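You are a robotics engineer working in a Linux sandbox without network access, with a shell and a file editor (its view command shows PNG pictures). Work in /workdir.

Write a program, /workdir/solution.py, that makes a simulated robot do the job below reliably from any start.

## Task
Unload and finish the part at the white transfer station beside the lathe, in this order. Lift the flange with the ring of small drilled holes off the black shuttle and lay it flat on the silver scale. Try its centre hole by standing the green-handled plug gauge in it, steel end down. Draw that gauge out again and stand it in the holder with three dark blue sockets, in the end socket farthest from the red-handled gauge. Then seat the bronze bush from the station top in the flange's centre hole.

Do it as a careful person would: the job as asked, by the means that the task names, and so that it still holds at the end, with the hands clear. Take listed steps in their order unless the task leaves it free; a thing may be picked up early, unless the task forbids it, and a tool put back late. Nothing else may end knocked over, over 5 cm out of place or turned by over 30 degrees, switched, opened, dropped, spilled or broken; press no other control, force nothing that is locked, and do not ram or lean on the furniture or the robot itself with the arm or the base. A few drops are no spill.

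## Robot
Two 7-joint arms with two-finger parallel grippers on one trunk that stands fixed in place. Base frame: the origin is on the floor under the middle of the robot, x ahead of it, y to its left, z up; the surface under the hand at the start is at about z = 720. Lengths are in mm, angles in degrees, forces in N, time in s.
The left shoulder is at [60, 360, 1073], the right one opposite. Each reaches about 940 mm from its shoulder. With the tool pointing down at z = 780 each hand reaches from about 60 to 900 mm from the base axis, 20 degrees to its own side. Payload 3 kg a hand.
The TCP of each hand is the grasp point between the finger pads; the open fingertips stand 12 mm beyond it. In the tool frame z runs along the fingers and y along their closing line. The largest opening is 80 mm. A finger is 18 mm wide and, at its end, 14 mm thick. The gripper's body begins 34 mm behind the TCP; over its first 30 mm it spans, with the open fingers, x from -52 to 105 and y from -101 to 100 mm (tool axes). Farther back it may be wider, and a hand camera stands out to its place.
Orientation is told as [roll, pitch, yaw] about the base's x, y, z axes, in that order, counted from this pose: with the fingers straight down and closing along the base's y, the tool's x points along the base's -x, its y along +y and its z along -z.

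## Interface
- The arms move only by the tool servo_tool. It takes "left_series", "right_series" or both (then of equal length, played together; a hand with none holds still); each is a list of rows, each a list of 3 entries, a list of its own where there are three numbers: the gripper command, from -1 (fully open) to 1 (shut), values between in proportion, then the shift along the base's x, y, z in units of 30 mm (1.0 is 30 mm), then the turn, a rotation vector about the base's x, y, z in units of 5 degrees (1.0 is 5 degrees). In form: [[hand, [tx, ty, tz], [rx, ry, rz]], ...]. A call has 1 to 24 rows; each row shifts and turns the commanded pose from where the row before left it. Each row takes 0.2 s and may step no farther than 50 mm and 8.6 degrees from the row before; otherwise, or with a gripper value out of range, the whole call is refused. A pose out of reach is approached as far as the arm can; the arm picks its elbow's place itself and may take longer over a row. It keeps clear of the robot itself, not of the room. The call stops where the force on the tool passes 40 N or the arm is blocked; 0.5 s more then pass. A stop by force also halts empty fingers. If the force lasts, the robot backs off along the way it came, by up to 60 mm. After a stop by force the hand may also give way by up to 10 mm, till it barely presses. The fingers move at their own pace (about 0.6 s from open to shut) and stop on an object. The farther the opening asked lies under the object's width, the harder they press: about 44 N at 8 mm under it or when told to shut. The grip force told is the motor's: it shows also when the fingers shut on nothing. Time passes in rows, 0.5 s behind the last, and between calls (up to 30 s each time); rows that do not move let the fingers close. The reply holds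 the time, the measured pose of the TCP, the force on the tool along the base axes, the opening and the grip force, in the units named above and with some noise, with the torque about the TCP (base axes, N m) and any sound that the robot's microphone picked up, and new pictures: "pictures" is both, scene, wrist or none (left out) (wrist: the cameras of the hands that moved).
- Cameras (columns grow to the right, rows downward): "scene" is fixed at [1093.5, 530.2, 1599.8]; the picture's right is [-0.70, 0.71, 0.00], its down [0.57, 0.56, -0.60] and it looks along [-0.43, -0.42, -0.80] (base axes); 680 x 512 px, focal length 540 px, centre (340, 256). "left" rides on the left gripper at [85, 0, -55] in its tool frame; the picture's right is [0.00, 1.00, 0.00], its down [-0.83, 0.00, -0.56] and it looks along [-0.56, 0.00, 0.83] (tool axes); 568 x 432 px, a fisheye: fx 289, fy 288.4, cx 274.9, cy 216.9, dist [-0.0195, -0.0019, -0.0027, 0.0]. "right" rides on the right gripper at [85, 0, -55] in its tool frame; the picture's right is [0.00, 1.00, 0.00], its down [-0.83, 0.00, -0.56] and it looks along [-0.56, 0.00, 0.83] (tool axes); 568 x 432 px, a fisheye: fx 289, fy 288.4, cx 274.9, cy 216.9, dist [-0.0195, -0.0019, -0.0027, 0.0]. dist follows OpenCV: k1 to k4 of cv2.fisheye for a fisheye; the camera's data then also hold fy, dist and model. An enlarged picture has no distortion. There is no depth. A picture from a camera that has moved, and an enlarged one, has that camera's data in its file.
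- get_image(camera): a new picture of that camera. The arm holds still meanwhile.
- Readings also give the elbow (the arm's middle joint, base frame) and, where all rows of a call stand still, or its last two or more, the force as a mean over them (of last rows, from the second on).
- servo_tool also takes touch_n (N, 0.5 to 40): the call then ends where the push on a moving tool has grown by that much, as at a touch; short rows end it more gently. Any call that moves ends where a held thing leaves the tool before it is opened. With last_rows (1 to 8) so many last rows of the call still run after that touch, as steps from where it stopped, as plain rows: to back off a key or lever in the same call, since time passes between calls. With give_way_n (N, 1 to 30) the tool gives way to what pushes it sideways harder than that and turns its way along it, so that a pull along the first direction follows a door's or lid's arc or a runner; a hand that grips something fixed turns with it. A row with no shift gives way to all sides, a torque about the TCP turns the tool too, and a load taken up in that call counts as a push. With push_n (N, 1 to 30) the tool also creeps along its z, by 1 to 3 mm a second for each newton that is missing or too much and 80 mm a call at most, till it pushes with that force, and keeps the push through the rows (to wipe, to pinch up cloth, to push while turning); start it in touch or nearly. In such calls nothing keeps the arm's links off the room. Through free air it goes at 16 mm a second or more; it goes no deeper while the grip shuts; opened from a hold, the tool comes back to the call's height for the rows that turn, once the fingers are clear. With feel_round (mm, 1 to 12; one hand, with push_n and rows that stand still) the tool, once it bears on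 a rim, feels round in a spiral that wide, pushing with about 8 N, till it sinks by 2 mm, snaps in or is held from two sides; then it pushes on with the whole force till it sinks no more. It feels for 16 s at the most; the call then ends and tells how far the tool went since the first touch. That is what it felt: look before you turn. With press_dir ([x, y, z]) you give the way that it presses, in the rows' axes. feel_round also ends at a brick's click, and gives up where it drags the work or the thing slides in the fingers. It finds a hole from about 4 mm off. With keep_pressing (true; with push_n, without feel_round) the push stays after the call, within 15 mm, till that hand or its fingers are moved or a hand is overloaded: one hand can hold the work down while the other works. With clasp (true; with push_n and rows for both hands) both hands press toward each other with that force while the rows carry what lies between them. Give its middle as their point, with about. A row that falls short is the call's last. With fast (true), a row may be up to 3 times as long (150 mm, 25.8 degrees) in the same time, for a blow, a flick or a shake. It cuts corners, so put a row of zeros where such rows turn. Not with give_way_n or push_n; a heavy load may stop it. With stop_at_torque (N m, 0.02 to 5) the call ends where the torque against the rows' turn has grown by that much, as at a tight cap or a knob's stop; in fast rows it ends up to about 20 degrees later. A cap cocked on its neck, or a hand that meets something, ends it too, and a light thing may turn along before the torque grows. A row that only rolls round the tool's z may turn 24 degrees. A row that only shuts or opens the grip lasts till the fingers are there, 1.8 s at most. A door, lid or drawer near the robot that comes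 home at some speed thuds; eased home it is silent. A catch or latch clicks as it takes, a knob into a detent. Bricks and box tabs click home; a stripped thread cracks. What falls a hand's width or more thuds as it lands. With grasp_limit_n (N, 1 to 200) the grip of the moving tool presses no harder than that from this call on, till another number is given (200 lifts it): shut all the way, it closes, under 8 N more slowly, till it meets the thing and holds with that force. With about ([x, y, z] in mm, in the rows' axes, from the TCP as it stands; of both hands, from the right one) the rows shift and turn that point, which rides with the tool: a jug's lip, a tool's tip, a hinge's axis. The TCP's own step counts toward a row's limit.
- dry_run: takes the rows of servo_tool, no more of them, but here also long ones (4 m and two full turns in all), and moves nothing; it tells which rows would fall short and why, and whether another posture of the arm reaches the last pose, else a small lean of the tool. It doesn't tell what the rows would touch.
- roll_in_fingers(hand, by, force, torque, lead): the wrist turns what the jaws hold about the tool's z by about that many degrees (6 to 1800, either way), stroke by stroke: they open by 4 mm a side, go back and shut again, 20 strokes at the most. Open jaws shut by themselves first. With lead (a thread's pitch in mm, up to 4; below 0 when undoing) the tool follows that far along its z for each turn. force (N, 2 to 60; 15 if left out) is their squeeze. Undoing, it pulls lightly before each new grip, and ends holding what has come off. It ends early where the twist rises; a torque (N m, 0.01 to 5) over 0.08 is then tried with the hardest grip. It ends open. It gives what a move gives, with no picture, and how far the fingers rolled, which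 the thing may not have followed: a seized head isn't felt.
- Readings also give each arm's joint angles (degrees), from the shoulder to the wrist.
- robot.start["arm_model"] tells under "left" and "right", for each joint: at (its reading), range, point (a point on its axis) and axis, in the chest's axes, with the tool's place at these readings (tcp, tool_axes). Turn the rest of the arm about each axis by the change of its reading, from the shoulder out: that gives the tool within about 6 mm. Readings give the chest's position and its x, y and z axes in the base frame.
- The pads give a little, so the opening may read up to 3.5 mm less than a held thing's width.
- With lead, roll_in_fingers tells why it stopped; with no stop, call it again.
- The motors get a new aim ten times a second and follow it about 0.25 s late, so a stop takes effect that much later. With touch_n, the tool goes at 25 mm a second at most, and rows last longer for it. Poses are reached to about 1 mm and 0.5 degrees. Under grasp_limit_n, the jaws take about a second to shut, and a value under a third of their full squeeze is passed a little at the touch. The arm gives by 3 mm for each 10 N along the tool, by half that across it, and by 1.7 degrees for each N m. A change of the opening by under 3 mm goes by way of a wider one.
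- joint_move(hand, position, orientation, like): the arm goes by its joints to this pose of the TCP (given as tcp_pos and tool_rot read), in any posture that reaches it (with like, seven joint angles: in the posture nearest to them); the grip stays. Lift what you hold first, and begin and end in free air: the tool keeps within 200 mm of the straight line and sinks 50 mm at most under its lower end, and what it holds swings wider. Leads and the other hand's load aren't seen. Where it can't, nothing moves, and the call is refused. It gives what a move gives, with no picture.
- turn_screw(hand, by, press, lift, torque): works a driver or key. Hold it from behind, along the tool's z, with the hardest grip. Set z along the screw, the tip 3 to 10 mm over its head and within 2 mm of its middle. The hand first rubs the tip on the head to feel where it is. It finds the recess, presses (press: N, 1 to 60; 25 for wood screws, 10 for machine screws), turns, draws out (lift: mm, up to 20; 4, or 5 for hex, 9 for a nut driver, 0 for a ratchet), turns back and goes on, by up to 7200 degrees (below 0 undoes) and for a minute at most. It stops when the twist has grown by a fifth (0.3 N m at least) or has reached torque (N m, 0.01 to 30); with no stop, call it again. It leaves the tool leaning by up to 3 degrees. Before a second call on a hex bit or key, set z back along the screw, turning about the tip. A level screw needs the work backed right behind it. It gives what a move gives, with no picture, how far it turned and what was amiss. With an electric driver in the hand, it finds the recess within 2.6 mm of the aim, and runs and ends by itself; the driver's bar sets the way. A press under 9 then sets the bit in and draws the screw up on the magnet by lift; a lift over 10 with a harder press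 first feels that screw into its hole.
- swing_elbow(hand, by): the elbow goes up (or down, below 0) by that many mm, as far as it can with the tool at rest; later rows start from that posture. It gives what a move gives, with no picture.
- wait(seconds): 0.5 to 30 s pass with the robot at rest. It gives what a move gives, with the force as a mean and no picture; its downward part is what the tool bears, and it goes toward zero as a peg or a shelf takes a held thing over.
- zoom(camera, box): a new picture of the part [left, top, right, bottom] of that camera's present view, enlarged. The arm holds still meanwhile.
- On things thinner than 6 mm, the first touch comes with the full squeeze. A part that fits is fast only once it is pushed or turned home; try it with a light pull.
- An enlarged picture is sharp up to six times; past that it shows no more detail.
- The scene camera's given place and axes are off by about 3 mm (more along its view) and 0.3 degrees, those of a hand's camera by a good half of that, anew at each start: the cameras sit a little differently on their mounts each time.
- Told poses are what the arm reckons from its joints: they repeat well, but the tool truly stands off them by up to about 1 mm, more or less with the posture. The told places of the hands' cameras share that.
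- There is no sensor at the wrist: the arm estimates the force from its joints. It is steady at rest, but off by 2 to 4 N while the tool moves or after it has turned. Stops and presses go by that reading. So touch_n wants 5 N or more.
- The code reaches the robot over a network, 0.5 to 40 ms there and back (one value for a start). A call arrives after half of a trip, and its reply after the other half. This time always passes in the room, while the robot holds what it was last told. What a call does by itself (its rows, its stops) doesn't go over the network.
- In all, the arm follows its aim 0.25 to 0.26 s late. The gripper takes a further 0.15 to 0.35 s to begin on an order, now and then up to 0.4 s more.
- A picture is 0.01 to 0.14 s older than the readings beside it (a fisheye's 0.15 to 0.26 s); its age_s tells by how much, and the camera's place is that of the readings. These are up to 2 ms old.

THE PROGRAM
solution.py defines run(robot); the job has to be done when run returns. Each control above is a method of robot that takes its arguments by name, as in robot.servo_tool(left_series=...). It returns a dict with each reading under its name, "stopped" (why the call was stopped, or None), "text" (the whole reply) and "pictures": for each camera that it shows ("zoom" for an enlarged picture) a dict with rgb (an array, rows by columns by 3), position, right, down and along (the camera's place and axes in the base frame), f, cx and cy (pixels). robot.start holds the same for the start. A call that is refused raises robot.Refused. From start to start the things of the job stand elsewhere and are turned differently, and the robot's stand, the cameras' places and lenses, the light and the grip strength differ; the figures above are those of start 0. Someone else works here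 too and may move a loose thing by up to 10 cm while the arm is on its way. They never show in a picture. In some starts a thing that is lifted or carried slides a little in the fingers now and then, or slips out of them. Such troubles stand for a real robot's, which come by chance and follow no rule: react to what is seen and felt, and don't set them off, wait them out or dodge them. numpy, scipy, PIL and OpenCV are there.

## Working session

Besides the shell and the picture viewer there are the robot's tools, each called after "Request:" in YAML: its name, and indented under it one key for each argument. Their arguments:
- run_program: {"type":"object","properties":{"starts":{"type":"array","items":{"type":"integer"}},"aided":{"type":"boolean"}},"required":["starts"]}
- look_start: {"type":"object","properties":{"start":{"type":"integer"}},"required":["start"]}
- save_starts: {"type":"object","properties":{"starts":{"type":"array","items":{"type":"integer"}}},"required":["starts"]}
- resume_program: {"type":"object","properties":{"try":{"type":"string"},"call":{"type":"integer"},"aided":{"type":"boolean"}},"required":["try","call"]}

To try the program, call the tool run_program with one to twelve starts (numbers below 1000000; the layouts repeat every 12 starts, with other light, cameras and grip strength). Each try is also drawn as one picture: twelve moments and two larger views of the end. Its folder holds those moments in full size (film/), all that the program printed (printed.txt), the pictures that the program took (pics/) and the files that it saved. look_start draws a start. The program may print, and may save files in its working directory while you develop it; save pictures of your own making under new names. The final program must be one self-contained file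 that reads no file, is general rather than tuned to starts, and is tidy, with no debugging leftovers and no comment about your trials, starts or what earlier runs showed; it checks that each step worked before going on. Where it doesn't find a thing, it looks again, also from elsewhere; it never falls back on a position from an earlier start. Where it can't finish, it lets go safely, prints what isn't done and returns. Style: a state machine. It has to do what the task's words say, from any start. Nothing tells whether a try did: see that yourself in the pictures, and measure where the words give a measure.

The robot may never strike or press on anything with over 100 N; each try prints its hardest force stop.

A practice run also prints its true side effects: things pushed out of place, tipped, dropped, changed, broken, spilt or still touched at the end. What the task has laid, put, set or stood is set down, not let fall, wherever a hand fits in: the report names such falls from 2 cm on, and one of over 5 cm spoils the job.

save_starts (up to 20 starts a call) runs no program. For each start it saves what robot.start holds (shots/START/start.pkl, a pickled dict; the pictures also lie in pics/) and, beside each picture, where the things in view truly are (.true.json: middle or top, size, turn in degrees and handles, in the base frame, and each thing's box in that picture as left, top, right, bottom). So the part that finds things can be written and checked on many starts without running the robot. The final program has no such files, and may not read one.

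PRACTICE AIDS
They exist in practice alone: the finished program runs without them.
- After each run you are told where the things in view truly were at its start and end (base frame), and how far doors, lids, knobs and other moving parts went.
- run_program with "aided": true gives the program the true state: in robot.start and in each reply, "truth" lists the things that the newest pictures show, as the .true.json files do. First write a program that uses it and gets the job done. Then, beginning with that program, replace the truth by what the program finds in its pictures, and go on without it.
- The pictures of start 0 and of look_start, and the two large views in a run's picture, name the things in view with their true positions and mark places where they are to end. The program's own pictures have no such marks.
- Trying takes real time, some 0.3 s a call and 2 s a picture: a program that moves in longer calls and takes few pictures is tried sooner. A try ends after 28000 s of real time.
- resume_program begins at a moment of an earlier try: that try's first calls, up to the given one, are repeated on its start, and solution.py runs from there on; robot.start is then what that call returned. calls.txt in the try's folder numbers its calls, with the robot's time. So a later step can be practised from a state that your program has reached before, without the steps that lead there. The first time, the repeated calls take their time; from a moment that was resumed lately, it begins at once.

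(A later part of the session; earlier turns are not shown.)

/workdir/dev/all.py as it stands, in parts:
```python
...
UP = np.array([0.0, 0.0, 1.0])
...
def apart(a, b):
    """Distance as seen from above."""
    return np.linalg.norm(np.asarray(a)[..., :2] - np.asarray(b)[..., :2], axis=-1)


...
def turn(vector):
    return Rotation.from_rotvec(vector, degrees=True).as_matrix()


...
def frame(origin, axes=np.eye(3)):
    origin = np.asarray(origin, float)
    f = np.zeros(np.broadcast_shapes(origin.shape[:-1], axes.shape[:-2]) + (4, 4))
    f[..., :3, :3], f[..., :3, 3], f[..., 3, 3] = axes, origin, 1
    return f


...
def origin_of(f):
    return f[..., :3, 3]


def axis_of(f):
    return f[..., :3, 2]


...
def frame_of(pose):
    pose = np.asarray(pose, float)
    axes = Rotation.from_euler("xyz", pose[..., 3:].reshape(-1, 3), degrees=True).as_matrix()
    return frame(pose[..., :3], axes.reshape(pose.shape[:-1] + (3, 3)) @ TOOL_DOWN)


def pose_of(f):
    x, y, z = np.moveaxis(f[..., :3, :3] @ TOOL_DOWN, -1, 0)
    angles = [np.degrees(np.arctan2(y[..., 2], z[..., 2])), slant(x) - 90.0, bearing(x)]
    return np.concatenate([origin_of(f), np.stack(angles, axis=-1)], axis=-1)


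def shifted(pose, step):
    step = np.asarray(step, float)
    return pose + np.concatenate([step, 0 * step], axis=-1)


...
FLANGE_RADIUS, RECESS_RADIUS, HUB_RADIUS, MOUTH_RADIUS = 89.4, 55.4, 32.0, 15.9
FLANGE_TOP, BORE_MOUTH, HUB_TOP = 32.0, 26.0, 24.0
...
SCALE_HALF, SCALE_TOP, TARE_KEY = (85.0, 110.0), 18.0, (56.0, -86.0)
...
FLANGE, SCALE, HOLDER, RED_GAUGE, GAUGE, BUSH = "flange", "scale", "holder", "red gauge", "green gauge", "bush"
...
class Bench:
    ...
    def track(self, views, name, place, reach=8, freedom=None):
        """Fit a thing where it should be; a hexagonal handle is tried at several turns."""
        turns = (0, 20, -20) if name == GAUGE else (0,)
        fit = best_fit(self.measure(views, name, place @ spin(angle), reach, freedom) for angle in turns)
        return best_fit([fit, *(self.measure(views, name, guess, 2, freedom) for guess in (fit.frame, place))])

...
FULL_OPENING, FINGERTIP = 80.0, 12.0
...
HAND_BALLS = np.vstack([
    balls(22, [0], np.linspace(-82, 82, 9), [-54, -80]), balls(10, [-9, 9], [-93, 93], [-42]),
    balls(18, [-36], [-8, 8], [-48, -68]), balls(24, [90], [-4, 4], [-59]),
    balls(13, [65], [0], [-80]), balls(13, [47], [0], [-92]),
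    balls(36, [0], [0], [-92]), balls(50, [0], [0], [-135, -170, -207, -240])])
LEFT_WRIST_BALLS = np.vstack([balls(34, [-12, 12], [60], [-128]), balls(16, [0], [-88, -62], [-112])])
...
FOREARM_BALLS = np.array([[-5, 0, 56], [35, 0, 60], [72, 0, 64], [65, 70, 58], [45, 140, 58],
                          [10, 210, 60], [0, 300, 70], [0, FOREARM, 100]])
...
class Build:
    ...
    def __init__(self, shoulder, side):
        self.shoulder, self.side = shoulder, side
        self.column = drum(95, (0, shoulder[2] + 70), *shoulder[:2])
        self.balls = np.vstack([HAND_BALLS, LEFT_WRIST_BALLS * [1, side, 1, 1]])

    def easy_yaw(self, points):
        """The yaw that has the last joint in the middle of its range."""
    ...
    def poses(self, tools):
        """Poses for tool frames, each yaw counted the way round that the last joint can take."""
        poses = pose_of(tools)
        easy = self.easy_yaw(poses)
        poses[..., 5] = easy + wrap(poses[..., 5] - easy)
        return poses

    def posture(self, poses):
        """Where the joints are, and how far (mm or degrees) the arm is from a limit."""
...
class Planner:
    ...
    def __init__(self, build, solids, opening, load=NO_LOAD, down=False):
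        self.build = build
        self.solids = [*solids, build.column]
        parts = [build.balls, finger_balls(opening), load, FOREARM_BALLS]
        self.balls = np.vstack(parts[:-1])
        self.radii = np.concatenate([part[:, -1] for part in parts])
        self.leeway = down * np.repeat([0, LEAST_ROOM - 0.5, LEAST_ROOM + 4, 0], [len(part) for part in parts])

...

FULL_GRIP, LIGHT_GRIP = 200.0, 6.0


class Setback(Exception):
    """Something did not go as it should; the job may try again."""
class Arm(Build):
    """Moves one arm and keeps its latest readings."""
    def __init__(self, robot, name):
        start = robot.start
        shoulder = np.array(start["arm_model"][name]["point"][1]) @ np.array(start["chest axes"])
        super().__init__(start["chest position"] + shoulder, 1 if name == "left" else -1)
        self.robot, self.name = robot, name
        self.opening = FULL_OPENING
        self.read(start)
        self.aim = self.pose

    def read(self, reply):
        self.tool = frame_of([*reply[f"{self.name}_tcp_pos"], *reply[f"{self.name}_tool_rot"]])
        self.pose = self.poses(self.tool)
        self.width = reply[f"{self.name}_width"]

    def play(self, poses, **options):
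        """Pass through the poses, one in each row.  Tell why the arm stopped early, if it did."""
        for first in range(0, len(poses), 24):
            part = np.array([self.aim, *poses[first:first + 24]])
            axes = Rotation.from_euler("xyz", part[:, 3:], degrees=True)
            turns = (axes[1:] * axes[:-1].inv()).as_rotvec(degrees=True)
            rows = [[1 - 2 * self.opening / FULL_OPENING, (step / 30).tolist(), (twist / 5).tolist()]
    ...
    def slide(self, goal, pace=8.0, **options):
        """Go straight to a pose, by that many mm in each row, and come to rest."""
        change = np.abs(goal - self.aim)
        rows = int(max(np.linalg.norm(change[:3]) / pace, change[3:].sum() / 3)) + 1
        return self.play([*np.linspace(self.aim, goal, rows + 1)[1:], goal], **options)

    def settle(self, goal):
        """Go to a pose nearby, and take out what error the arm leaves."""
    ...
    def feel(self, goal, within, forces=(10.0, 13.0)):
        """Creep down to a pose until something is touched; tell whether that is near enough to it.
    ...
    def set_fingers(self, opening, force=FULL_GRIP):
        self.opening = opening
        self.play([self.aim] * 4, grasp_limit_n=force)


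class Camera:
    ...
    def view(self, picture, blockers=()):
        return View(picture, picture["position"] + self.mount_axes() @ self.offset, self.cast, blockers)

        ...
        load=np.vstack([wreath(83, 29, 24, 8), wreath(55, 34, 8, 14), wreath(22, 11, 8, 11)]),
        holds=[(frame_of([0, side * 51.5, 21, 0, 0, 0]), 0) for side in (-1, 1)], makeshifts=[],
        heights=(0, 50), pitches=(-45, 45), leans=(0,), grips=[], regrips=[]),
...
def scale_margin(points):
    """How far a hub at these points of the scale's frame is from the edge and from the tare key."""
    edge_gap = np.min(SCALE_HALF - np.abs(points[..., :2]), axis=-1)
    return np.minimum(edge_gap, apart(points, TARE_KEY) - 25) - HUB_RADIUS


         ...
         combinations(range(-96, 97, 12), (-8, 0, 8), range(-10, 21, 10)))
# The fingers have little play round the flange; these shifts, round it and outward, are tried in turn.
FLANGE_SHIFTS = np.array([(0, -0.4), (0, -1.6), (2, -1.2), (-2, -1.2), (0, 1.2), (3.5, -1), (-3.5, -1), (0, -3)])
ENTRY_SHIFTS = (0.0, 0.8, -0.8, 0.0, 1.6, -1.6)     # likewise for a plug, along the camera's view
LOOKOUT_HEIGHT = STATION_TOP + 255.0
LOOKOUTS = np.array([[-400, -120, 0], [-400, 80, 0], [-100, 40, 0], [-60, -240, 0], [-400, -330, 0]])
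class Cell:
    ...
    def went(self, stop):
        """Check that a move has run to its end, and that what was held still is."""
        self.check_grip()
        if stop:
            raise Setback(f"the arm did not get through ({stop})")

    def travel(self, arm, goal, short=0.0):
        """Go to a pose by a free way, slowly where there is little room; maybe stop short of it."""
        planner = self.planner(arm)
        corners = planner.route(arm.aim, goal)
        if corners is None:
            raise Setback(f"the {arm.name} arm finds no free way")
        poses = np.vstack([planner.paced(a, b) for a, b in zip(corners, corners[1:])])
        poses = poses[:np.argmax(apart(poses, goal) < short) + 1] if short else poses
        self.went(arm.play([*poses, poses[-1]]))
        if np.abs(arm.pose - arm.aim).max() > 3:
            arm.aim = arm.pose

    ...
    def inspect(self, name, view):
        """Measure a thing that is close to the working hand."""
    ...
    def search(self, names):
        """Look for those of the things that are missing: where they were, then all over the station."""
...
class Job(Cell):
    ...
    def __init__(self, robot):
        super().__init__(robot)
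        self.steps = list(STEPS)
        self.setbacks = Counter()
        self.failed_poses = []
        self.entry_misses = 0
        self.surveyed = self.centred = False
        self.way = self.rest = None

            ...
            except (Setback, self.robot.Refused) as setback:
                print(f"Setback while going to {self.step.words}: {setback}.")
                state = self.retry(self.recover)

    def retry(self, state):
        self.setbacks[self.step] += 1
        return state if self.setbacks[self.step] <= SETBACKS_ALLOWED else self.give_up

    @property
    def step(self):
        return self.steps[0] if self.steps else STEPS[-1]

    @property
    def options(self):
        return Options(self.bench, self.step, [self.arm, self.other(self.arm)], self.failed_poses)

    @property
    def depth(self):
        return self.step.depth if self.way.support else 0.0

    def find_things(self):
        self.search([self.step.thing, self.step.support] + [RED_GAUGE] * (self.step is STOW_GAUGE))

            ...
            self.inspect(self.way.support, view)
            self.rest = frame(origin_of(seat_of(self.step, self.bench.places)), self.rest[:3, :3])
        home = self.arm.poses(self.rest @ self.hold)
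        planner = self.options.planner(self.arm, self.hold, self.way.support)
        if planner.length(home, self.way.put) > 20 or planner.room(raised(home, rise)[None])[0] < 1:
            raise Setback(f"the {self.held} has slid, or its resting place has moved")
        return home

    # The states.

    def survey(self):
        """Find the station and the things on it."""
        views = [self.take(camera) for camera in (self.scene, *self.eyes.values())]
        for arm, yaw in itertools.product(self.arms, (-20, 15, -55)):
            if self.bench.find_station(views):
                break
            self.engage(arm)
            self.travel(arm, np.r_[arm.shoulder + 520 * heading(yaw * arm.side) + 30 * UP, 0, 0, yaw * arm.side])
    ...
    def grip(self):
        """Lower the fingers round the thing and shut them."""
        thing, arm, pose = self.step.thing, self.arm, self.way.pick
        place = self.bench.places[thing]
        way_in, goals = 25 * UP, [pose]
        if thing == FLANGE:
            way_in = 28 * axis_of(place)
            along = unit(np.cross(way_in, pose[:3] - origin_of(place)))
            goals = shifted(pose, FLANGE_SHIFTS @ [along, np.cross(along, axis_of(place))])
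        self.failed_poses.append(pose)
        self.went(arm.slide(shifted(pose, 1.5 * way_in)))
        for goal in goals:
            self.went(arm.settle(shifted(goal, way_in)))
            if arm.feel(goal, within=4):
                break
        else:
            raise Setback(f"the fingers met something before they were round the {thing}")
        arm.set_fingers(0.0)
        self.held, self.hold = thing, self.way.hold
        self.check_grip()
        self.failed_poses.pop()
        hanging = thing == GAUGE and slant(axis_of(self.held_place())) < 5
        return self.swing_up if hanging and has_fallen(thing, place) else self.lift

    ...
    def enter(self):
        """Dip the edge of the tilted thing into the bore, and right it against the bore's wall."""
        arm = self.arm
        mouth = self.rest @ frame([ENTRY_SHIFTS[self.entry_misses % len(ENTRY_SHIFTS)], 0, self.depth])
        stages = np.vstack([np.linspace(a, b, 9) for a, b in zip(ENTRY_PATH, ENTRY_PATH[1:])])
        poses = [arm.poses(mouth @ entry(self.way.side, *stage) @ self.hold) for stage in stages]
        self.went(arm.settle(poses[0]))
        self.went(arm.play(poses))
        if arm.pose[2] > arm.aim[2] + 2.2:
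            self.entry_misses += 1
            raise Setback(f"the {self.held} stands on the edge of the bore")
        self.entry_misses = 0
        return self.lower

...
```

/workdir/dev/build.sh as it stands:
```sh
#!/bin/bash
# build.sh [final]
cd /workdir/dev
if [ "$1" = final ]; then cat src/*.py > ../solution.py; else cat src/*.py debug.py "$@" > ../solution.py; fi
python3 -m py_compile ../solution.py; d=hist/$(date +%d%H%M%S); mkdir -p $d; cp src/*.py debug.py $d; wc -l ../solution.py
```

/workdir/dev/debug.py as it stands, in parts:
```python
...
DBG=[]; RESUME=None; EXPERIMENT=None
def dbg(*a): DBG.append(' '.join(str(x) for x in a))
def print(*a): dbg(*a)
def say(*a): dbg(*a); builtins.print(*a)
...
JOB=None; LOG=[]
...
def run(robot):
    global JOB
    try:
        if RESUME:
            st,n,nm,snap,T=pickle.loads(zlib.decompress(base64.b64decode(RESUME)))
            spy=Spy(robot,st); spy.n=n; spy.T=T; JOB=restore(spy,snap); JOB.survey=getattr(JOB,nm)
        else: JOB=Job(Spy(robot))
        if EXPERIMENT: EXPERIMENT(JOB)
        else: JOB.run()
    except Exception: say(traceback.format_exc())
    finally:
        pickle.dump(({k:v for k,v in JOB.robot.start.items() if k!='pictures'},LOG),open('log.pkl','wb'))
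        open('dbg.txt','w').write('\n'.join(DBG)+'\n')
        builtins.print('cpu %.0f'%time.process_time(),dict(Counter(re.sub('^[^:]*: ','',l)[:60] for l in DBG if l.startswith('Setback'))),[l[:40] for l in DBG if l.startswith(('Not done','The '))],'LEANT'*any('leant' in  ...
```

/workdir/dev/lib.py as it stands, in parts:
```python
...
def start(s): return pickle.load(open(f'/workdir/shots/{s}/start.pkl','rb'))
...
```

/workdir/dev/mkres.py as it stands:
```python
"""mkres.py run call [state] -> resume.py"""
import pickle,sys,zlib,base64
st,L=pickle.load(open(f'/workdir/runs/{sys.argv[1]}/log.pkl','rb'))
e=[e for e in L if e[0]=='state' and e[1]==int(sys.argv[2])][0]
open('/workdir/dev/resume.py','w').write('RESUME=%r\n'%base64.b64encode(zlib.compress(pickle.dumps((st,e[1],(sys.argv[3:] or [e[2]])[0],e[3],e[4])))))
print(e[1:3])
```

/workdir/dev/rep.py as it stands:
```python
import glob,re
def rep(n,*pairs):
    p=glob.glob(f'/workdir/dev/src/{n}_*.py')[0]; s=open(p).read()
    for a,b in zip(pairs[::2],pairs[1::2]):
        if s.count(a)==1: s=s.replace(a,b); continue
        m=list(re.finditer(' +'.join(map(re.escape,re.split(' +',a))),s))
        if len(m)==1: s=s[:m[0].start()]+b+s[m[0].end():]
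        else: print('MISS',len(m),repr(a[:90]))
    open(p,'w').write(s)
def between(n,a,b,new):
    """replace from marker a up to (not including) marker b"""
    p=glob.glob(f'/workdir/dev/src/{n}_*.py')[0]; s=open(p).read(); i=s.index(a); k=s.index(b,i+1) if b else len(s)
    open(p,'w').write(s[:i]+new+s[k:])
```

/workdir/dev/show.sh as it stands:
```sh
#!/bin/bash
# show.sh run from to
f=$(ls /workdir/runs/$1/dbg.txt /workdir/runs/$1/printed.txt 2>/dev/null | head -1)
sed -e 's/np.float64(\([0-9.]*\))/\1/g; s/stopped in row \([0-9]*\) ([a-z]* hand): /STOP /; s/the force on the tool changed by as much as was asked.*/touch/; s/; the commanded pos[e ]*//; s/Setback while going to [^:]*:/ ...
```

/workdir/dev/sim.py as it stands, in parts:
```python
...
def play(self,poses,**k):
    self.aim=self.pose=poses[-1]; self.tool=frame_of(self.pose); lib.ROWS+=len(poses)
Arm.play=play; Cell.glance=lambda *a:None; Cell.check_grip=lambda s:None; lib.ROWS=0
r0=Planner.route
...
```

```bash
cd /workdir/dev; cat > p1.py <<'EOF'
from rep import *
rep(50,'''        self.balls = np.vstack([HAND_BALLS, LEFT_WRIST_BALLS * [1, side, 1, 1]])
''','''        self.balls = np.vstack([HAND_BALLS, LEFT_WRIST_BALLS * [1, side, 1, 1]])
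        self.forearm = FOREARM_BALLS
''','''load, FOREARM_BALLS]''','''load, build.forearm]''')
rep(60,'''        self.width = reply[f"{self.name}_width"]
''','''        self.width = reply[f"{self.name}_width"]
        self.elbow = np.array(reply[f"{self.name}_elbow"])
''','''                self.aim = self.pose
                return reply["stopped"] or "it fell short"
        return None
''','''                self.aim = self.pose
                if "blocked" in (reply["stopped"] or ""):
                    self.forearm = self.forearm + [0, 0, EXTRA_BERTH]
                return reply["stopped"] or "it fell short"
        return None

    def raise_elbow(self):
        """Bring the elbow up to where the planner takes it to be."""
        for _ in range(3):
            if np.linalg.norm(self.elbow - self.posture(self.pose).elbow) > 35:
                with contextlib.suppress(self.robot.Refused):
                    self.read(self.robot.swing_elbow(hand=self.name, by=100))
''','''FULL_GRIP, LIGHT_GRIP = 200.0, 6.0
''','''FULL_GRIP, LIGHT_GRIP = 200.0, 6.0
EXTRA_BERTH = 10.0      # that the forearm gives to things after each time the arm was blocked
''')
rep(40,'''        """Fit a thing where it should be; a hexagonal handle is tried at several turns."""
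        turns = (0, 20, -20) if name == GAUGE else (0,)
''','''        """Fit a thing where it should be, at those turns in which it looks much the same."""
        turns = {GAUGE: (0, 20, -20), SCALE: (0, 180)}.get(name, (0,))
''')
rep(70,'''    """How far a hub at these points of the scale's frame is from the edge and from the tare key."""
    edge_gap = np.min(SCALE_HALF - np.abs(points[..., :2]), axis=-1)
    return np.minimum(edge_gap, apart(points, TARE_KEY) - 25) - HUB_RADIUS
''','''    """How far a hub at these points of the scale's frame is from the edge, and from a tare key at either end."""
    edge_gap = np.min(SCALE_HALF - np.abs(points[..., :2]), axis=-1)
    key_gap = np.minimum(apart(points, TARE_KEY), apart(-points, TARE_KEY)) - 25
    return np.minimum(edge_gap, key_gap) - HUB_RADIUS
''','''side * 51.5, 21''','''side * 51.2, 21''')
rep(80,'''        self.went(arm.play([*poses, poses[-1]]))
        if np.abs''','''        self.went(arm.play([*poses, poses[-1]]))
        arm.raise_elbow()
        if np.abs''',
'''# The fingers have little play round the flange; these shifts, round it and outward, are tried in turn.
FLANGE_SHIFTS = np.array([(0, -0.4), (0, -1.6), (2, -1.2), (-2, -1.2), (0, 1.2), (3.5, -1), (-3.5, -1), (0, -3)])
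ENTRY_SHIFTS = (0.0, 0.8, -0.8, 0.0, 1.6, -1.6)     # likewise for a plug, along the camera's view
''','''# A finger or a plug that has missed the bore is tried at these shifts along the camera's view.
RETRY_SHIFTS = (0.0, 0.8, -0.8, 0.0, 1.6, -1.6)
''',
'''        self.entry_misses = 0
        self.surveyed''','''        self.misses = 0
        self.trims = dict.fromkeys(self.arms, 0.0)
        self.surveyed''',
'''    def find_things(self):''','''    @property
    def retry_shift(self):
        return RETRY_SHIFTS[self.misses % len(RETRY_SHIFTS)]

    def find_things(self):''',
'''frame([ENTRY_SHIFTS[self.entry_misses % len(ENTRY_SHIFTS)], 0, self.depth])''','''frame([self.retry_shift, 0, self.depth])''',
'''            self.entry_misses += 1''','''            self.misses += 1''',
'''        self.entry_misses = 0
        return self.lower''','''        self.misses = 0
        return self.lower''',
'''    # The states.
''','''    def learn_from_miss(self, gap):
        """The open fingers barely span the flange; how far short they stopped tells which of them met it."""
        outward = np.sign(origin_of(self.way.hold)[1])
        tips = origin_of(self.way.hold)[2] + gap - FINGERTIP
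        self.trims[self.arm] += outward * (-0.8 if abs(tips - BORE_MOUTH) < 3.5 else 1.0)
        self.misses += 1

    # The states.
''')
between(80,'        way_in, goals = 25 * UP','        arm.set_fingers(0.0)','''        way_in = 25 * UP
        if thing == FLANGE:
            way_in = 28 * axis_of(place)
            pose = shifted(pose, frame_of(pose)[:3, :2] @ [self.retry_shift, self.trims[arm]])
        self.failed_poses.append(pose)
        self.went(arm.slide(shifted(pose, 1.5 * way_in)))
        self.went(arm.settle(shifted(pose, way_in)))
        if not arm.feel(pose, within=4):
            if thing == FLANGE:
                self.learn_from_miss(np.linalg.norm(arm.pose[:3] - pose[:3]))
            raise Setback(f"the fingers met something before they were round the {thing}")
        self.misses = 0
''')
EOF
python3 p1.py; python3 sim.py 1 2 7 11 | grep "flange\|SET" | sed 's/pick.*slack//'; bash build.sh
```

```text
2161 ../solution.pyTraceback (most recent call last):
  File "/workdir/dev/sim.py", line 47, in <module>
    try: rehearse(mkjob(s))
         ~~~~~~~~^^^^^^^^^^
  File "/workdir/dev/sim.py", line 27, in rehearse
    j.engage(j.nearer_arm(middle)); j.look_over(middle, bearing(j.bench.station[:3, 0]) - 90 * j.arm.side)
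    ~~~~~~~~^^^^^^^^^^^^^^^^^^^^^^
  File "/workdir/dev/all.py", line 1580, in engage
    self.park(self.other(arm))
    ~~~~~~~~~^^^^^^^^^^^^^^^^^
  File "/workdir/dev/all.py", line 1576, in park
    self.travel(arm, pose)
    ~~~~~~~~~~~^^^^^^^^^^^
  File "/workdir/dev/all.py", line 1562, in travel
    arm.raise_elbow()
    ~~~~~~~~~~~~~~~^^
  File "/workdir/dev/all.py", line 1119, in raise_elbow
    self.read(self.robot.swing_elbow(hand=self.name, by=100))
              ^^^^^^^^^^^^^^^^^^^^^^
AttributeError: 'R' object has no attribute 'swing_elbow'
```

Request:
run_program:
  starts: [59,61,62,63,64,65]
  aided: true

```text
start 59: the program crashed; ended at 1042 s after 575 calls; force stops 0; side effects: none; picture: runs/033_start59/film.png
truly, at the start (base frame, mm): drilled flange middle [840.0, 149.0, 798.0], turned -90.0 degrees; parts scale middle [798.0, -116.0, 729.0], turned -76.0 degrees; green plug gauge middle [357.0, 186.0, 777.0], turned -169.0 degrees; drilled flange bore top [840.0, 145.0, 783.0], turned -34.0 degrees; left gauge socket top [360.0, 111.0, 728.0], turned -90.0 degrees; bronze bush middle [437.0, -166.0, 734.0], turned -159.0 degrees; parts scale tare button middle [727.0, -190.0, 739.0], slid to -0.0 (shut 0.0, open 2.0); socket middle [340.0, 335.0, 734.0], turned -90.0 degrees; red plug gauge middle [360.0, -6.0, 785.0], turned -90.0 degrees
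truly, at the end (base frame, mm): drilled flange middle [797.0, -121.0, 754.0], turned -124.0 degrees; parts scale middle [798.0, -116.0, 729.0], turned -76.0 degrees; green plug gauge middle [360.0, 110.0, 785.0], turned -150.0 degrees; drilled flange bore top [797.0, -121.0, 738.0], turned -69.0 degrees; bronze bush middle [434.0, -49.0, 737.0], turned -136.0 degrees
truly, parts that move: parts scale tare button slides from 0 (shut) to 2 (open) mm: -0 at the start, -0 to -0 on the way, -0 at the end; shuttle slides from 0 (shut) to 340 (open) mm: 0 at the start, 0 to 0 on the way, 0 at the end; shuttle valve turns from -40 (shut) to 40 (open) degrees: -40 at the start, -40 to -40 on the way, -40 at the end; station air cock turns from 0 (shut) to 90 (open) degrees: 90 at the start, 90 to 90 on the way, 90 at the end
Traceback (most recent call last):
  File "solution.py", line 2159, in run
    pickle.dump(({k:v for k,v in JOB.robot.start.items() if k!='pictures'},LOG),open('log.pkl','wb'))
    ~~~~~~~~~~~^^^^^^^^^^^^^^^^^^^^^^^^^^^^^^^^^^^^^^^^^^^^^^^^^^^^^^^^^^^^^^^^^^^^^^^^^^^^^^^^^^^^^^
_pickle.PicklingError: Can't pickle <class '<run_path>.Arm'>: import of module '<run_path>' failed

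start 61: the program crashed; ended at 424 s after 271 calls; force stops 0; side effects: none; picture: runs/033_start61/film.png
truly, at the start (base frame, mm): drilled flange middle [840.0, 149.0, 798.0], turned -90.0 degrees; parts scale middle [783.0, -131.0, 729.0], turned -16.0 degrees; green plug gauge middle [324.0, 179.0, 777.0], turned 142.0 degrees; drilled flange bore top [840.0, 145.0, 783.0], turned -34.0 degrees; left gauge socket top [360.0, 95.0, 728.0], turned -90.0 degrees; bronze bush middle [437.0, -7.0, 734.0], turned 111.0 degrees; socket middle [340.0, 318.0, 734.0], turned -90.0 degrees; red plug gauge middle [360.0, -23.0, 785.0], turned -90.0 degrees; parts scale tare button middle [813.0, -229.0, 739.0], slid to -0.0 (shut 0.0, open 2.0); gauge holder middle [360.0, 37.0, 736.0], turned -90.0 degrees
truly, at the end (base frame, mm): drilled flange middle [778.0, -132.0, 754.0], turned -122.0 degrees; parts scale middle [783.0, -131.0, 729.0], turned -16.0 degrees; green plug gauge middle [360.0, 95.0, 785.0], turned -148.0 degrees; drilled flange bore top [778.0, -132.0, 738.0], turned -67.0 degrees; left gauge socket top [360.0, 95.0, 728.0], turned -90.0 degrees; bronze bush middle [465.0, -64.0, 734.0], turned 113.0 degrees
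truly, parts that move: parts scale tare button slides from 0 (shut) to 2 (open) mm: -0 at the start, -0 to -0 on the way, -0 at the end; shuttle slides from 0 (shut) to 340 (open) mm: 0 at the start, 0 to 0 on the way, 0 at the end; shuttle valve turns from -40 (shut) to 40 (open) degrees: -40 at the start, -40 to -40 on the way, -40 at the end; station air cock turns from 0 (shut) to 90 (open) degrees: 90 at the start, 90 to 90 on the way, 90 at the end
Traceback (most recent call last):
  File "solution.py", line 2159, in run
    pickle.dump(({k:v for k,v in JOB.robot.start.items() if k!='pictures'},LOG),open('log.pkl','wb'))
    ~~~~~~~~~~~^^^^^^^^^^^^^^^^^^^^^^^^^^^^^^^^^^^^^^^^^^^^^^^^^^^^^^^^^^^^^^^^^^^^^^^^^^^^^^^^^^^^^^
_pickle.PicklingError: Can't pickle <class '<run_path>.Arm'>: import of module '<run_path>' failed

start 62: the program crashed; ended at 313 s after 201 calls; force stops 0; side effects: none; picture: runs/033_start62/film.png
truly, at the start (base frame, mm): drilled flange middle [840.0, 49.0, 798.0], turned -90.0 degrees; parts scale middle [797.0, -194.0, 729.0], turned -5.0 degrees; green plug gauge middle [381.0, 72.0, 777.0], turned -24.0 degrees; drilled flange bore top [840.0, 45.0, 783.0], turned -34.0 degrees; left gauge socket top [360.0, -25.0, 728.0], turned -90.0 degrees; bronze bush middle [435.0, -110.0, 734.0], turned 123.0 degrees; red plug gauge middle [360.0, -143.0, 785.0], turned -90.0 degrees; gauge holder middle [360.0, -83.0, 736.0], turned -90.0 degrees; shuttle middle [840.0, 50.0, 757.0], slid to 0.0 (shut 0.0, open 340.0)
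truly, at the end (base frame, mm): drilled flange middle [788.0, -199.0, 754.0], turned -66.0 degrees; parts scale middle [797.0, -194.0, 729.0], turned -5.0 degrees; green plug gauge middle [360.0, -25.0, 785.0], turned -2.0 degrees; drilled flange bore top [788.0, -199.0, 738.0], turned -11.0 degrees; left gauge socket top [360.0, -25.0, 728.0], turned -90.0 degrees; bronze bush middle [788.0, -199.0, 753.0], turned 3.0 degrees
truly, parts that move: shuttle slides from 0 (shut) to 340 (open) mm: 0 at the start, 0 to 0 on the way, 0 at the end; parts scale tare button slides from 0 (shut) to 2 (open) mm: -0 at the start, -0 to -0 on the way, -0 at the end; shuttle valve turns from -40 (shut) to 40 (open) degrees: -40 at the start, -40 to -40 on the way, -40 at the end; station air cock turns from 0 (shut) to 90 (open) degrees: 90 at the start, 90 to 90 on the way, 90 at the end
Traceback (most recent call last):
  File "solution.py", line 2159, in run
    pickle.dump(({k:v for k,v in JOB.robot.start.items() if k!='pictures'},LOG),open('log.pkl','wb'))
    ~~~~~~~~~~~^^^^^^^^^^^^^^^^^^^^^^^^^^^^^^^^^^^^^^^^^^^^^^^^^^^^^^^^^^^^^^^^^^^^^^^^^^^^^^^^^^^^^^
_pickle.PicklingError: Can't pickle <class '<run_path>.Arm'>: import of module '<run_path>' failed

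start 63: the program crashed; ended at 375 s after 230 calls; force stops 0; side effects: none; picture: runs/033_start63/film.png
truly, at the start (base frame, mm): drilled flange middle [771.0, 346.0, 798.0], turned -45.0 degrees; parts scale middle [875.0, 97.0, 729.0], turned 8.0 degrees; green plug gauge middle [356.0, 23.0, 777.0], turned 120.0 degrees; drilled flange bore top [774.0, 343.0, 783.0], turned 11.0 degrees; left gauge socket top [480.0, -86.0, 728.0], turned -45.0 degrees; bronze bush middle [733.0, -176.0, 734.0], turned -73.0 degrees; red plug gauge middle [562.0, -168.0, 785.0], turned -46.0 degrees; gauge holder middle [521.0, -127.0, 736.0], turned -45.0 degrees
truly, at the end (base frame, mm): drilled flange middle [862.0, 100.0, 754.0], turned 75.0 degrees; parts scale middle [875.0, 96.0, 729.0], turned 8.0 degrees; green plug gauge middle [481.0, -86.0, 785.0], turned 25.0 degrees; drilled flange bore top [862.0, 100.0, 738.0], turned 130.0 degrees; left gauge socket top [480.0, -86.0, 728.0], turned -45.0 degrees; bronze bush middle [862.0, 100.0, 753.0], turned 101.0 degrees; shuttle middle [770.0, 347.0, 757.0], slid to 0.0 (shut 0.0, open 340.0)
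truly, parts that move: shuttle slides from 0 (shut) to 340 (open) mm: 0 at the start, 0 to 0 on the way, 0 at the end; parts scale tare button slides from 0 (shut) to 2 (open) mm: -0 at the start, -0 to -0 on the way, -0 at the end; lathe emergency stop slides from 0 (shut) to 7 (open) mm: 0 at the start, 0 to 0 on the way, 0 at the end; station air cock turns from 0 (shut) to 90 (open) degrees: 90 at the start, 90 to 90 on the way, 90 at the end; shuttle valve turns from -40 (shut) to 40 (open) degrees: -40 at the start, -40 to -40 on the way, -40 at the end
Traceback (most recent call last):
  File "solution.py", line 2159, in run
    pickle.dump(({k:v for k,v in JOB.robot.start.items() if k!='pictures'},LOG),open('log.pkl','wb'))
    ~~~~~~~~~~~^^^^^^^^^^^^^^^^^^^^^^^^^^^^^^^^^^^^^^^^^^^^^^^^^^^^^^^^^^^^^^^^^^^^^^^^^^^^^^^^^^^^^^
_pickle.PicklingError: Can't pickle <class '<run_path>.Arm'>: import of module '<run_path>' failed

start 64: the program crashed; ended at 286 s after 190 calls; force stops 0; side effects: none; picture: runs/033_start64/film.png
truly, at the start (base frame, mm): drilled flange middle [790.0, -301.0, 798.0], turned -90.0 degrees; parts scale middle [628.0, -551.0, 729.0], turned 62.0 degrees; green plug gauge middle [335.0, -220.0, 777.0], turned 151.0 degrees; drilled flange bore top [790.0, -305.0, 783.0], turned -34.0 degrees; left gauge socket top [310.0, -364.0, 728.0], turned -90.0 degrees; bronze bush middle [444.0, -407.0, 734.0], turned 84.0 degrees; red plug gauge middle [310.0, -481.0, 785.0], turned -90.0 degrees; gauge holder middle [310.0, -422.0, 736.0], turned -90.0 degrees; socket middle [290.0, -140.0, 734.0], turned -90.0 degrees
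truly, at the end (base frame, mm): drilled flange middle [629.0, -555.0, 754.0], turned 82.0 degrees; parts scale middle [628.0, -551.0, 729.0], turned 62.0 degrees; green plug gauge middle [310.0, -364.0, 785.0], turned 149.0 degrees; drilled flange bore top [629.0, -555.0, 738.0], turned 137.0 degrees; left gauge socket top [310.0, -364.0, 728.0], turned -90.0 degrees; bronze bush middle [629.0, -555.0, 753.0], turned 85.0 degrees; parts scale tare button middle [730.0, -543.0, 739.0], slid to -0.0 (shut 0.0, open 2.0); red plug gauge middle [310.0, -481.0, 785.0], turned -90.0 degrees; gauge holder middle [310.0, -422.0, 736.0], turned -90.0 degrees
truly, parts that move: parts scale tare button slides from 0 (shut) to 2 (open) mm: -0 at the start, -0 to -0 on the way, -0 at the end; shuttle slides from 0 (shut) to 340 (open) mm: 0 at the start, 0 to 0 on the way, 0 at the end; station air cock turns from 0 (shut) to 90 (open) degrees: 90 at the start, 90 to 90 on the way, 90 at the end; shuttle valve turns from -40 (shut) to 40 (open) degrees: -40 at the start, -40 to -40 on the way, -40 at the end
Traceback (most recent call last):
  File "solution.py", line 2159, in run
    pickle.dump(({k:v for k,v in JOB.robot.start.items() if k!='pictures'},LOG),open('log.pkl','wb'))
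    ~~~~~~~~~~~^^^^^^^^^^^^^^^^^^^^^^^^^^^^^^^^^^^^^^^^^^^^^^^^^^^^^^^^^^^^^^^^^^^^^^^^^^^^^^^^^^^^^^
_pickle.PicklingError: Can't pickle <class '<run_path>.Arm'>: import of module '<run_path>' failed

start 65: the program crashed; ended at 440 s after 292 calls; force stops 0; side effects: none; picture: runs/033_start65/film.png
truly, at the start (base frame, mm): drilled flange middle [790.0, -301.0, 798.0], turned -90.0 degrees; parts scale middle [790.0, -547.0, 729.0], turned -121.0 degrees; green plug gauge middle [375.0, -416.0, 777.0], turned -3.0 degrees; drilled flange bore top [790.0, -305.0, 783.0], turned -34.0 degrees; left gauge socket top [310.0, -375.0, 728.0], turned -90.0 degrees; bronze bush middle [303.0, -649.0, 734.0], turned 18.0 degrees; red plug gauge middle [310.0, -492.0, 785.0], turned -90.0 degrees; gauge holder middle [310.0, -433.0, 736.0], turned -90.0 degrees; socket middle [290.0, -152.0, 734.0], turned -90.0 degrees; parts scale tare button middle [688.0, -549.0, 739.0], slid to -0.0 (shut 0.0, open 2.0)
truly, at the end (base frame, mm): drilled flange middle [802.0, -557.0, 754.0], turned -91.0 degrees; parts scale middle [790.0, -547.0, 729.0], turned -121.0 degrees; green plug gauge middle [310.0, -375.0, 785.0], turned 120.0 degrees; drilled flange bore top [802.0, -557.0, 738.0], turned -36.0 degrees; left gauge socket top [310.0, -375.0, 728.0], turned -90.0 degrees; bronze bush middle [802.0, -557.0, 753.0], turned -53.0 degrees; parts scale tare button middle [688.0, -549.0, 739.0], slid to -0.0 (shut 0.0, open 2.0); red plug gauge middle [310.0, -492.0, 785.0], turned -90.0 degrees; gauge holder middle [310.0, -433.0, 736.0], turned -90.0 degrees
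truly, parts that move: parts scale tare button slides from 0 (shut) to 2 (open) mm: -0 at the start, -0 to -0 on the way, -0 at the end; shuttle slides from 0 (shut) to 340 (open) mm: 0 at the start, 0 to 0 on the way, 0 at the end; shuttle valve turns from -40 (shut) to 40 (open) degrees: -40 at the start, -40 to -40 on the way, -40 at the end; station air cock turns from 0 (shut) to 90 (open) degrees: 90 at the start, 90 to 90 on the way, 90 at the end
Traceback (most recent call last):
  File "solution.py", line 2159, in run
    pickle.dump(({k:v for k,v in JOB.robot.start.items() if k!='pictures'},LOG),open('log.pkl','wb'))
    ~~~~~~~~~~~^^^^^^^^^^^^^^^^^^^^^^^^^^^^^^^^^^^^^^^^^^^^^^^^^^^^^^^^^^^^^^^^^^^^^^^^^^^^^^^^^^^^^^
_pickle.PicklingError: Can't pickle <class '<run_path>.Arm'>: import of module '<run_path>' failed
```

```bash
cd /workdir/dev; cat > p1.py <<'EOF'
from rep import *
rep(80,'''        self.trims = dict.fromkeys(self.arms, 0.0)
''','','self.trims[self.arm] +=','self.arm.trim +=','self.trims[arm]','arm.trim')
rep(60,'''        self.opening = FULL_OPENING
''','''        self.opening = FULL_OPENING
        self.trim = 0.0     # how far along the closing line the fingers go beyond what the camera tells
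''')
s=open('debug.py').read()
a='''        pickle.dump(({k:v for k,v in JOB.robot.start.items() if k!='pictures'},LOG),open('log.pkl','wb'))
'''; b='''        open('dbg.txt','w').write('\\n'.join(DBG)+'\\n')
'''
open('debug.py','w').write(s.replace(a+b,b+a))
s=open('sim.py').read(); open('sim.py','w').write(s.replace('Arm.play=play;','Arm.play=play; Arm.raise_elbow=lambda s:None;'))
EOF
python3 p1.py; python3 sim.py 1 2 7 11 | grep "flange\|SET" | sed 's/pick.*slack//'; bash build.sh; ls ../runs/033_start61/pics | grep png | tail -42 | tr '\n' ' '
```

```text
   flange left hold [-51, 0]  [39, 9] cost 88  off 32 0.4s
   flange right hold [-51, 0]  [35, 39] cost 4  off 0 0.9s
   flange left hold [-51, 0]  [30, 32] cost 11 SPOT off 168 1.3s
   flange right hold [51, 0]  [25, 35] cost 7  off 0 0.9s
   flange left hold [51, 0]  [26, 9] cost 128  off 52 0.5s
   flange left hold [-51, 0]  [39, 11] cost 97  off 38 0.6s
   flange right hold [-51, 0]  [37, 33] cost 4  off 0 1.2s
2161 ../solution.py
211_scene.png 212_right.png 214_zoom.png 217_right.png 219_zoom.png 220_zoom.png 222_right.png 224_zoom.png 225_zoom.png 234_right.png 235_zoom.png 236_zoom.png 238_right.png 241_right.png 242_zoom.png 246_right.png 248_scene.png 250_right.png 252_scene.png 254_right.png 256_scene.png 258_right.png 260_scene.png 262_right.png 264_scene.png 266_right.png 268_scene.png 270_right.png 272_scene.png 274_right.png 276_scene.png 278_right.png 280_scene.png 282_right.png 284_scene.png 286_right.png 288_scene.png 290_right.png 292_scene.png 294_right.png 296_scene.png 298_right.png 
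```

Request:
run_program:
  starts: [59,61]
  aided: true

```text
start 59: the program ran to its end; ended at 555 s after 323 calls; force stops 0; side effects: none; picture: runs/034_start59/film.png
truly, at the start (base frame, mm): drilled flange middle [840.0, 149.0, 798.0], turned -90.0 degrees; parts scale middle [798.0, -116.0, 729.0], turned -76.0 degrees; green plug gauge middle [357.0, 186.0, 777.0], turned -169.0 degrees; drilled flange bore top [840.0, 145.0, 783.0], turned -34.0 degrees; left gauge socket top [360.0, 111.0, 728.0], turned -90.0 degrees; bronze bush middle [437.0, -166.0, 734.0], turned -159.0 degrees; parts scale tare button middle [727.0, -190.0, 739.0], slid to -0.0 (shut 0.0, open 2.0); socket middle [340.0, 335.0, 734.0], turned -90.0 degrees; red plug gauge middle [360.0, -6.0, 785.0], turned -90.0 degrees
truly, at the end (base frame, mm): drilled flange middle [793.0, -121.0, 754.0], turned -115.0 degrees; parts scale middle [798.0, -116.0, 729.0], turned -76.0 degrees; green plug gauge middle [360.0, 111.0, 785.0], turned -40.0 degrees; drilled flange bore top [793.0, -121.0, 738.0], turned -60.0 degrees; left gauge socket top [360.0, 111.0, 728.0], turned -90.0 degrees; bronze bush middle [793.0, -121.0, 753.0], turned 44.0 degrees
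truly, parts that move: parts scale tare button slides from 0 (shut) to 2 (open) mm: -0 at the start, -0 to -0 on the way, -0 at the end; shuttle slides from 0 (shut) to 340 (open) mm: 0 at the start, 0 to 0 on the way, 0 at the end; shuttle valve turns from -40 (shut) to 40 (open) degrees: -40 at the start, -40 to -40 on the way, -40 at the end; station air cock turns from 0 (shut) to 90 (open) degrees: 90 at the start, 90 to 90 on the way, 90 at the end
cpu 67 {'the green gauge is not in the fingers.': 1} ['The job is done.']

start 61: the program ran to its end; ended at 432 s after 282 calls; force stops 0; side effects: none; picture: runs/034_start61/film.png
truly, at the start (base frame, mm): drilled flange middle [840.0, 149.0, 798.0], turned -90.0 degrees; parts scale middle [783.0, -131.0, 729.0], turned -16.0 degrees; green plug gauge middle [324.0, 179.0, 777.0], turned 142.0 degrees; drilled flange bore top [840.0, 145.0, 783.0], turned -34.0 degrees; left gauge socket top [360.0, 95.0, 728.0], turned -90.0 degrees; bronze bush middle [437.0, -7.0, 734.0], turned 111.0 degrees; socket middle [340.0, 318.0, 734.0], turned -90.0 degrees; red plug gauge middle [360.0, -23.0, 785.0], turned -90.0 degrees; parts scale tare button middle [813.0, -229.0, 739.0], slid to -0.0 (shut 0.0, open 2.0); gauge holder middle [360.0, 37.0, 736.0], turned -90.0 degrees
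truly, at the end (base frame, mm): drilled flange middle [778.0, -132.0, 754.0], turned -157.0 degrees; parts scale middle [783.0, -131.0, 729.0], turned -16.0 degrees; green plug gauge middle [359.0, 95.0, 785.0], turned 148.0 degrees; drilled flange bore top [778.0, -132.0, 738.0], turned -102.0 degrees; left gauge socket top [360.0, 95.0, 728.0], turned -90.0 degrees; bronze bush middle [853.0, -9.0, 734.0], turned 38.0 degrees
truly, parts that move: parts scale tare button slides from 0 (shut) to 2 (open) mm: -0 at the start, -0 to -0 on the way, -0 at the end; shuttle slides from 0 (shut) to 340 (open) mm: 0 at the start, 0 to 0 on the way, 0 at the end; shuttle valve turns from -40 (shut) to 40 (open) degrees: -40 at the start, -40 to -40 on the way, -40 at the end; station air cock turns from 0 (shut) to 90 (open) degrees: 90 at the start, 90 to 90 on the way, 90 at the end
cpu 59 {'the flange is not in the fingers.': 3, 'the green gauge is not in the fingers.': 1, 'the bush is not in the fingers.': 1, 'no hand can take the bush there.': 14} ['Not done: seat the bush in the flange.']
```

```bash
cd /workdir/dev; bash show.sh 034_start61 | grep -B3 -A4 "not in the fingers" | grep -v "^== .*\(recover\|locate\)" | cut -c1-200; cat t40.py
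```

```text
 TRUTH moved drilled flange [840.0, 149.0, 798.0] -> [835.0, 149.0, 801.0] tilt 20
 #17 left touch_n=10.0 [789.1 149.9 806.4 0.1 -14.5 -89.9] F [0.4 2. 1. ] w 80.1 STOP touch
 TRUTH moved drilled flange [835.0, 149.0, 801.0] -> [799.0, 147.0, 788.0] tilt 27
SETBACK the flange is not in the fingers.
 TRUTH moved drilled flange [799.0, 147.0, 788.0] -> [829.0, 146.0, 798.0] tilt 17
 review #21: flange [829.2 143.9 797.9] tilt 16.4 err [-1.8 -2.1 -0.1] tt 16 g1.2
--
 #64 right touch_n=10.0 [757.8 -161.9 759.2 0. 0. -0.1] F [0.8 -1.3 -0.3] w 80.1 
== #65 t=113 cpu=14 lift [flange -> scale] right at [757.7 -161.8 759.3 0. 0. 0. ] w 76.8
 #66 right [758. -161.9 793.6 0.2 -0.1 0. ] F [0.4 -1. -1.3] w 0.0 STOP the held thing left the toolis now the measured one 
SETBACK the flange is not in the fingers.
 review #68: flange [755.7 -110.6 754. ] tilt 0.0 err [-2.3 -0.6 0. ] tt 0 g1.5
 way right hold [-51.2 21. 0. ] pick [756, -162, 759, 0, 0, 0] put [785, -183, 759, 0, 0, 4] scale 0 cost 0 of 4 (1.0s)
--
 #75 right touch_n=10.0 [718.6 -77.6 758.9 -0.2 -0.3 50.1] F [0. -0.6 1. ] w 79.8 
== #76 t=134 cpu=18 lift [flange -> scale] right at [718.8 -77.6 759.1 -0.2 -0.2 50.1] w 77.7
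 #77 right [718.9 -77.5 813.8 0. 0. 49.9] F [1.7 0.4 0.3] w 0.0 STOP the held thing left the toolis now the measured one 
SETBACK the flange is not in the fingers.
 review #79: flange [748.9 -102.4 754. ] tilt 0.0 err [-2.1 -1.4 0. ] tt 0 g1.5
 way right hold [51.2 21. 0. ] pick [710, -70, 759, 0, 0, 50] put [741, -102, 759, 0, 0, 54] scale 0 cost 0 of 4 (1.0s)
--
 #120 right touch_n=10.0 [325.6 178.6 811.1 0. 20.1 -5.8] F [1.7 -0.4 1.8] w 44.1 
== #121 t=207 cpu=27 lift [G -> flange] right at [325.5 178.5 811.1 0. 20.1 -5.8] w 17.7
 #122 right [325.9 178.2 860.8 0. 20.1 -5.8] F [1. -0.4 0.3] w 0.0 STOP the held thing left the toolis now the measured one 
SETBACK the G is not in the fingers.
 review #124: G [324.7 177.5 777.5] tilt 0.0 err [0.7 -1.5 0.5] tt 0 g1.8
 way right hold [0. 92. 20.] pick [325, 178, 812, 0, 20, -1] put [783, -131, 830, 0, 20, -60] flange -1 cost 1 of 13 (0.4s)
--
== #222 t=351 cpu=45 carry [bush -> flange] right at [437.4 -7.6 791. -0.2 20. 49.8] w 29.7
 way right hold [-0.4 17. 20. ] pick [437, -7, 792, 0, 20, 50] put [778, -133, 756, 0, 20, -70] flange -1 cost 4 of 1 (0.0s)
 #223 right [681. 3.9 824.4 3. 16.8 -9.2] F [0.9 2.3 -1.7] w 0.0 STOP the held thing left the toolis now the measured one 
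SETBACK the bush is not in the fingers.
 review #225: bush [850.9 -9.7 734.7] tilt 180.0 err [-2.1 -0.7 0.7] tt 180 g1.3
 way cost inf of 0 (0.0s)
import glob,re,sys
for f in sorted(glob.glob('/workdir/runs/*/dbg.txt')):
    run=f.split('/')[-2]; out=[]; last=None; st=''; inj=False
    for l in open(f):
        m=re.match(r'== #(\d+) t=(\d+) cpu=\d+ (\w+) \[(.*?) ->.*at \[(.*?)\]',l)
        if m:
            st=m.group(3); th=m.group(4); z=float(m.group(5).split()[2])
            if st=='lift': last=None; z0=z; out.append('|'+th[0].upper())
        if 'INJECT' in l: out.append('inj')
        m=re.match(r'\s+hold #(\d+) \[(.*?)\]',l)
        if m:
            h=[float(x) for x in m.group(2).split()]
            ref=last or {'f':21,'g':92,'b':17}[th[0]]
            if abs(h[2]-ref)>3.5: out.append('%s:%+.0f'%(st[:2],h[2]-ref))
            last=h[2]
        if 'left the tool' in l and '#' in l:
            zz=float(re.search(r'\[(.*?)\]',l).group(1).split()[2]); out.append('%s:OUT(%+.0f)'%(st[:2],zz-z0))
    if any(':' in o for o in out): print(run,' '.join(out))
```

```bash
cd /workdir/dev; cat > t58.py <<'EOF'
import glob,re
for f in sorted(glob.glob('/workdir/runs/*/dbg.txt')):
    run=f.split('/')[-2]; L=open(f).read().split('\n')
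    for i,l in enumerate(L):
        m=re.match(r'== #(\d+) t=(\d+) cpu=\d+ (\w+) \[(.*?) ->.*at \[(.*?)\]',l)
        if m: st=m.group(3); th=m.group(4)
        if 'left the tool' in l and '#' in l and th=='bush':
            p=[round(float(x)) for x in re.search(r'\[(.*?)\]',l).group(1).split()]
            n=next((x for x in L[i:i+25] if re.search('review.*bush|inspect.*bush',x)),'')
            print(run,st,p[:3],re.sub(' +',' ',n)[:100])
EOF
python3 t58.py; python3 t40.py | tr '|' '\n' | grep -c "^B"
```

```text
015_start11 carry [437, -167, 873]  review #188: bush [ 438.3 -169.5 734. ] tilt 0.0 err [ 1.3 -3.5 0. ] true tilt 0 g2.8
015_start11 align [549, -11, 763]  review #215: bush [472.3 -19.9 734.6] tilt 178.7 err [2.3 1.1 0.6] true tilt 180 g2.6
015_start11 carry [571, -11, 905]  review #240: bush [764.1 2.1 736.4] tilt 63.3 err [ 1.1 -5.9 -0.6] true tilt 83 g2.5
015_start11 carry [625, -126, 944]  review #351: bush [655.8 -66.7 734. ] tilt 0.0 err [1.8 0.3 0. ] true tilt 180 g2.6
015_start11 carry [617, -91, 788]  review #410: bush [ 645.3 -134.5 734. ] tilt 0.0 err [ 0.3 -0.5 0. ] true tilt 0 g1.2
017_start40 lift [444, -408, 797]  review #212: bush [ 486.4 -420.9 736.2] tilt 83.1 err [ 2.4 -1.9 -0.8] true tilt 83 g1.8
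017_start42 lift [717, 30, 796]  review #223: bush [764.1 49. 734.7] tilt 180.0 err [ 2.1 -0. 0.7] true tilt 180 g2.1
017_start44 lift [390, -194, 798]  review #189: bush [ 350.8 -211.8 736.2] tilt 83.1 err [-0.2 -0.8 -0.8] true tilt 83 g1.1
017_start44 lift [340, -216, 779]  review #245: bush [ 346.8 -209.1 734. ] tilt 0.0 err [3.8 2.9 0. ] true tilt 0 g2.3
017_start44 lift [343, -212, 794] 
020_start59 lift [550, -9, 784]  review #196: bush [631.5 19.9 734.7] tilt 180.0 err [-0.5 -0.1 0.7] true tilt 180 g1.7
020_start59 lift [588, -35, 766]  review #301: bush [606.4 -29.1 736.3] tilt 83.6 err [-0.6 -4.1 0.3] true tilt 83 g1.8
020_start59 lift [613, -36, 793]  review #435: bush [613.8 -35. 736.2] tilt 83.0 err [-1.2 4. -0.8] true tilt 83 g1.8
020_start59 carry [573, -12, 916] 
031_start51 align [660, 7, 742]  review #200: bush [666.9 40.1 736.2] tilt 83.4 err [-1.1 0.1 -0.8] true tilt 83 g1.1
031_start59 carry [609, -10, 790]  review #180: bush [739.9 -10.6 734.7] tilt 180.0 err [-1.1 0.4 0.7] true tilt 180 g1.7
034_start61 carry [681, 4, 824]  review #225: bush [850.9 -9.7 734.7] tilt 180.0 err [-2.1 -0.7 0.7] true tilt 180 g1.3
79
```

```bash
cd /workdir/dev; grep "grip \[bush" ../runs/034_start61/dbg.txt ../runs/031_start59/dbg.txt ../runs/031_start51/dbg.txt | cut -c1-150; cat > x9.py <<'EOF'

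FORCE=8.0
def EXPERIMENT(j):
    sf=Arm.set_fingers
    Arm.set_fingers=lambda s,o,f=FULL_GRIP: sf(s,o,FORCE if o==0 else f)
    st=j.grip
    try:
        while st.__name__ not in('shift_grip','release'): st=st()
        say('kept',j.arm.width,j.robot.last[j.arm.name+'_gripper_force'],pose_of(j.hold))
    except Setback as e: say(e,j.arm.pose)
    j.robot.wait(seconds=2); j.robot.get_image(camera=j.arm.name); j.robot.get_image(camera='scene'); t=j.robot.T['bronze bush']; say(t['centre'],t['tilt'])
EOF
python3 mkres.py 034_start61 $(grep "grip \[bush" ../runs/034_start61/dbg.txt | sed 's/== #//; s/ .*//' | head -1) grip; bash build.sh resume.py x9.py
```

```text
../runs/034_start61/dbg.txt:== #214 t=340 cpu=45 grip [bush -> flange] right at [436.9  -6.9 782.1  -0.3  19.6  49.7] w 52.5
../runs/031_start59/dbg.txt:== #160 t=288 cpu=39 grip [bush -> flange] left at [ 436.9 -166.8  784.5    0.5  -19.9 -260.3] w 52.0
../runs/031_start59/dbg.txt:== #191 t=358 cpu=58 grip [bush -> flange] left at [822.7  14.2 789.7 -15.9   0.   59.6] w 52.4
../runs/031_start51/dbg.txt:== #171 t=283 cpu=42 grip [bush -> flange] right at [ 733.5 -175.3  782.     0.    27.9  -24.8] w 52.0
../runs/031_start51/dbg.txt:== #205 t=356 cpu=58 grip [bush -> flange] left at [ 671.    52.4  786.2    0.1  -14.8 -117.3] w 52.4
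../runs/031_start51/dbg.txt:== #237 t=410 cpu=63 grip [bush -> flange] left at [680.9  27.6 781.3  -0.1  20.1  65.6] w 51.7
../runs/031_start51/dbg.txt:== #252 t=435 cpu=65 shift_grip [bush -> flange] left at [ 867.5   99.6  809.8    0.    20.4 -199.6] w 29.6
(214, 'grip')
2173 ../solution.py
```

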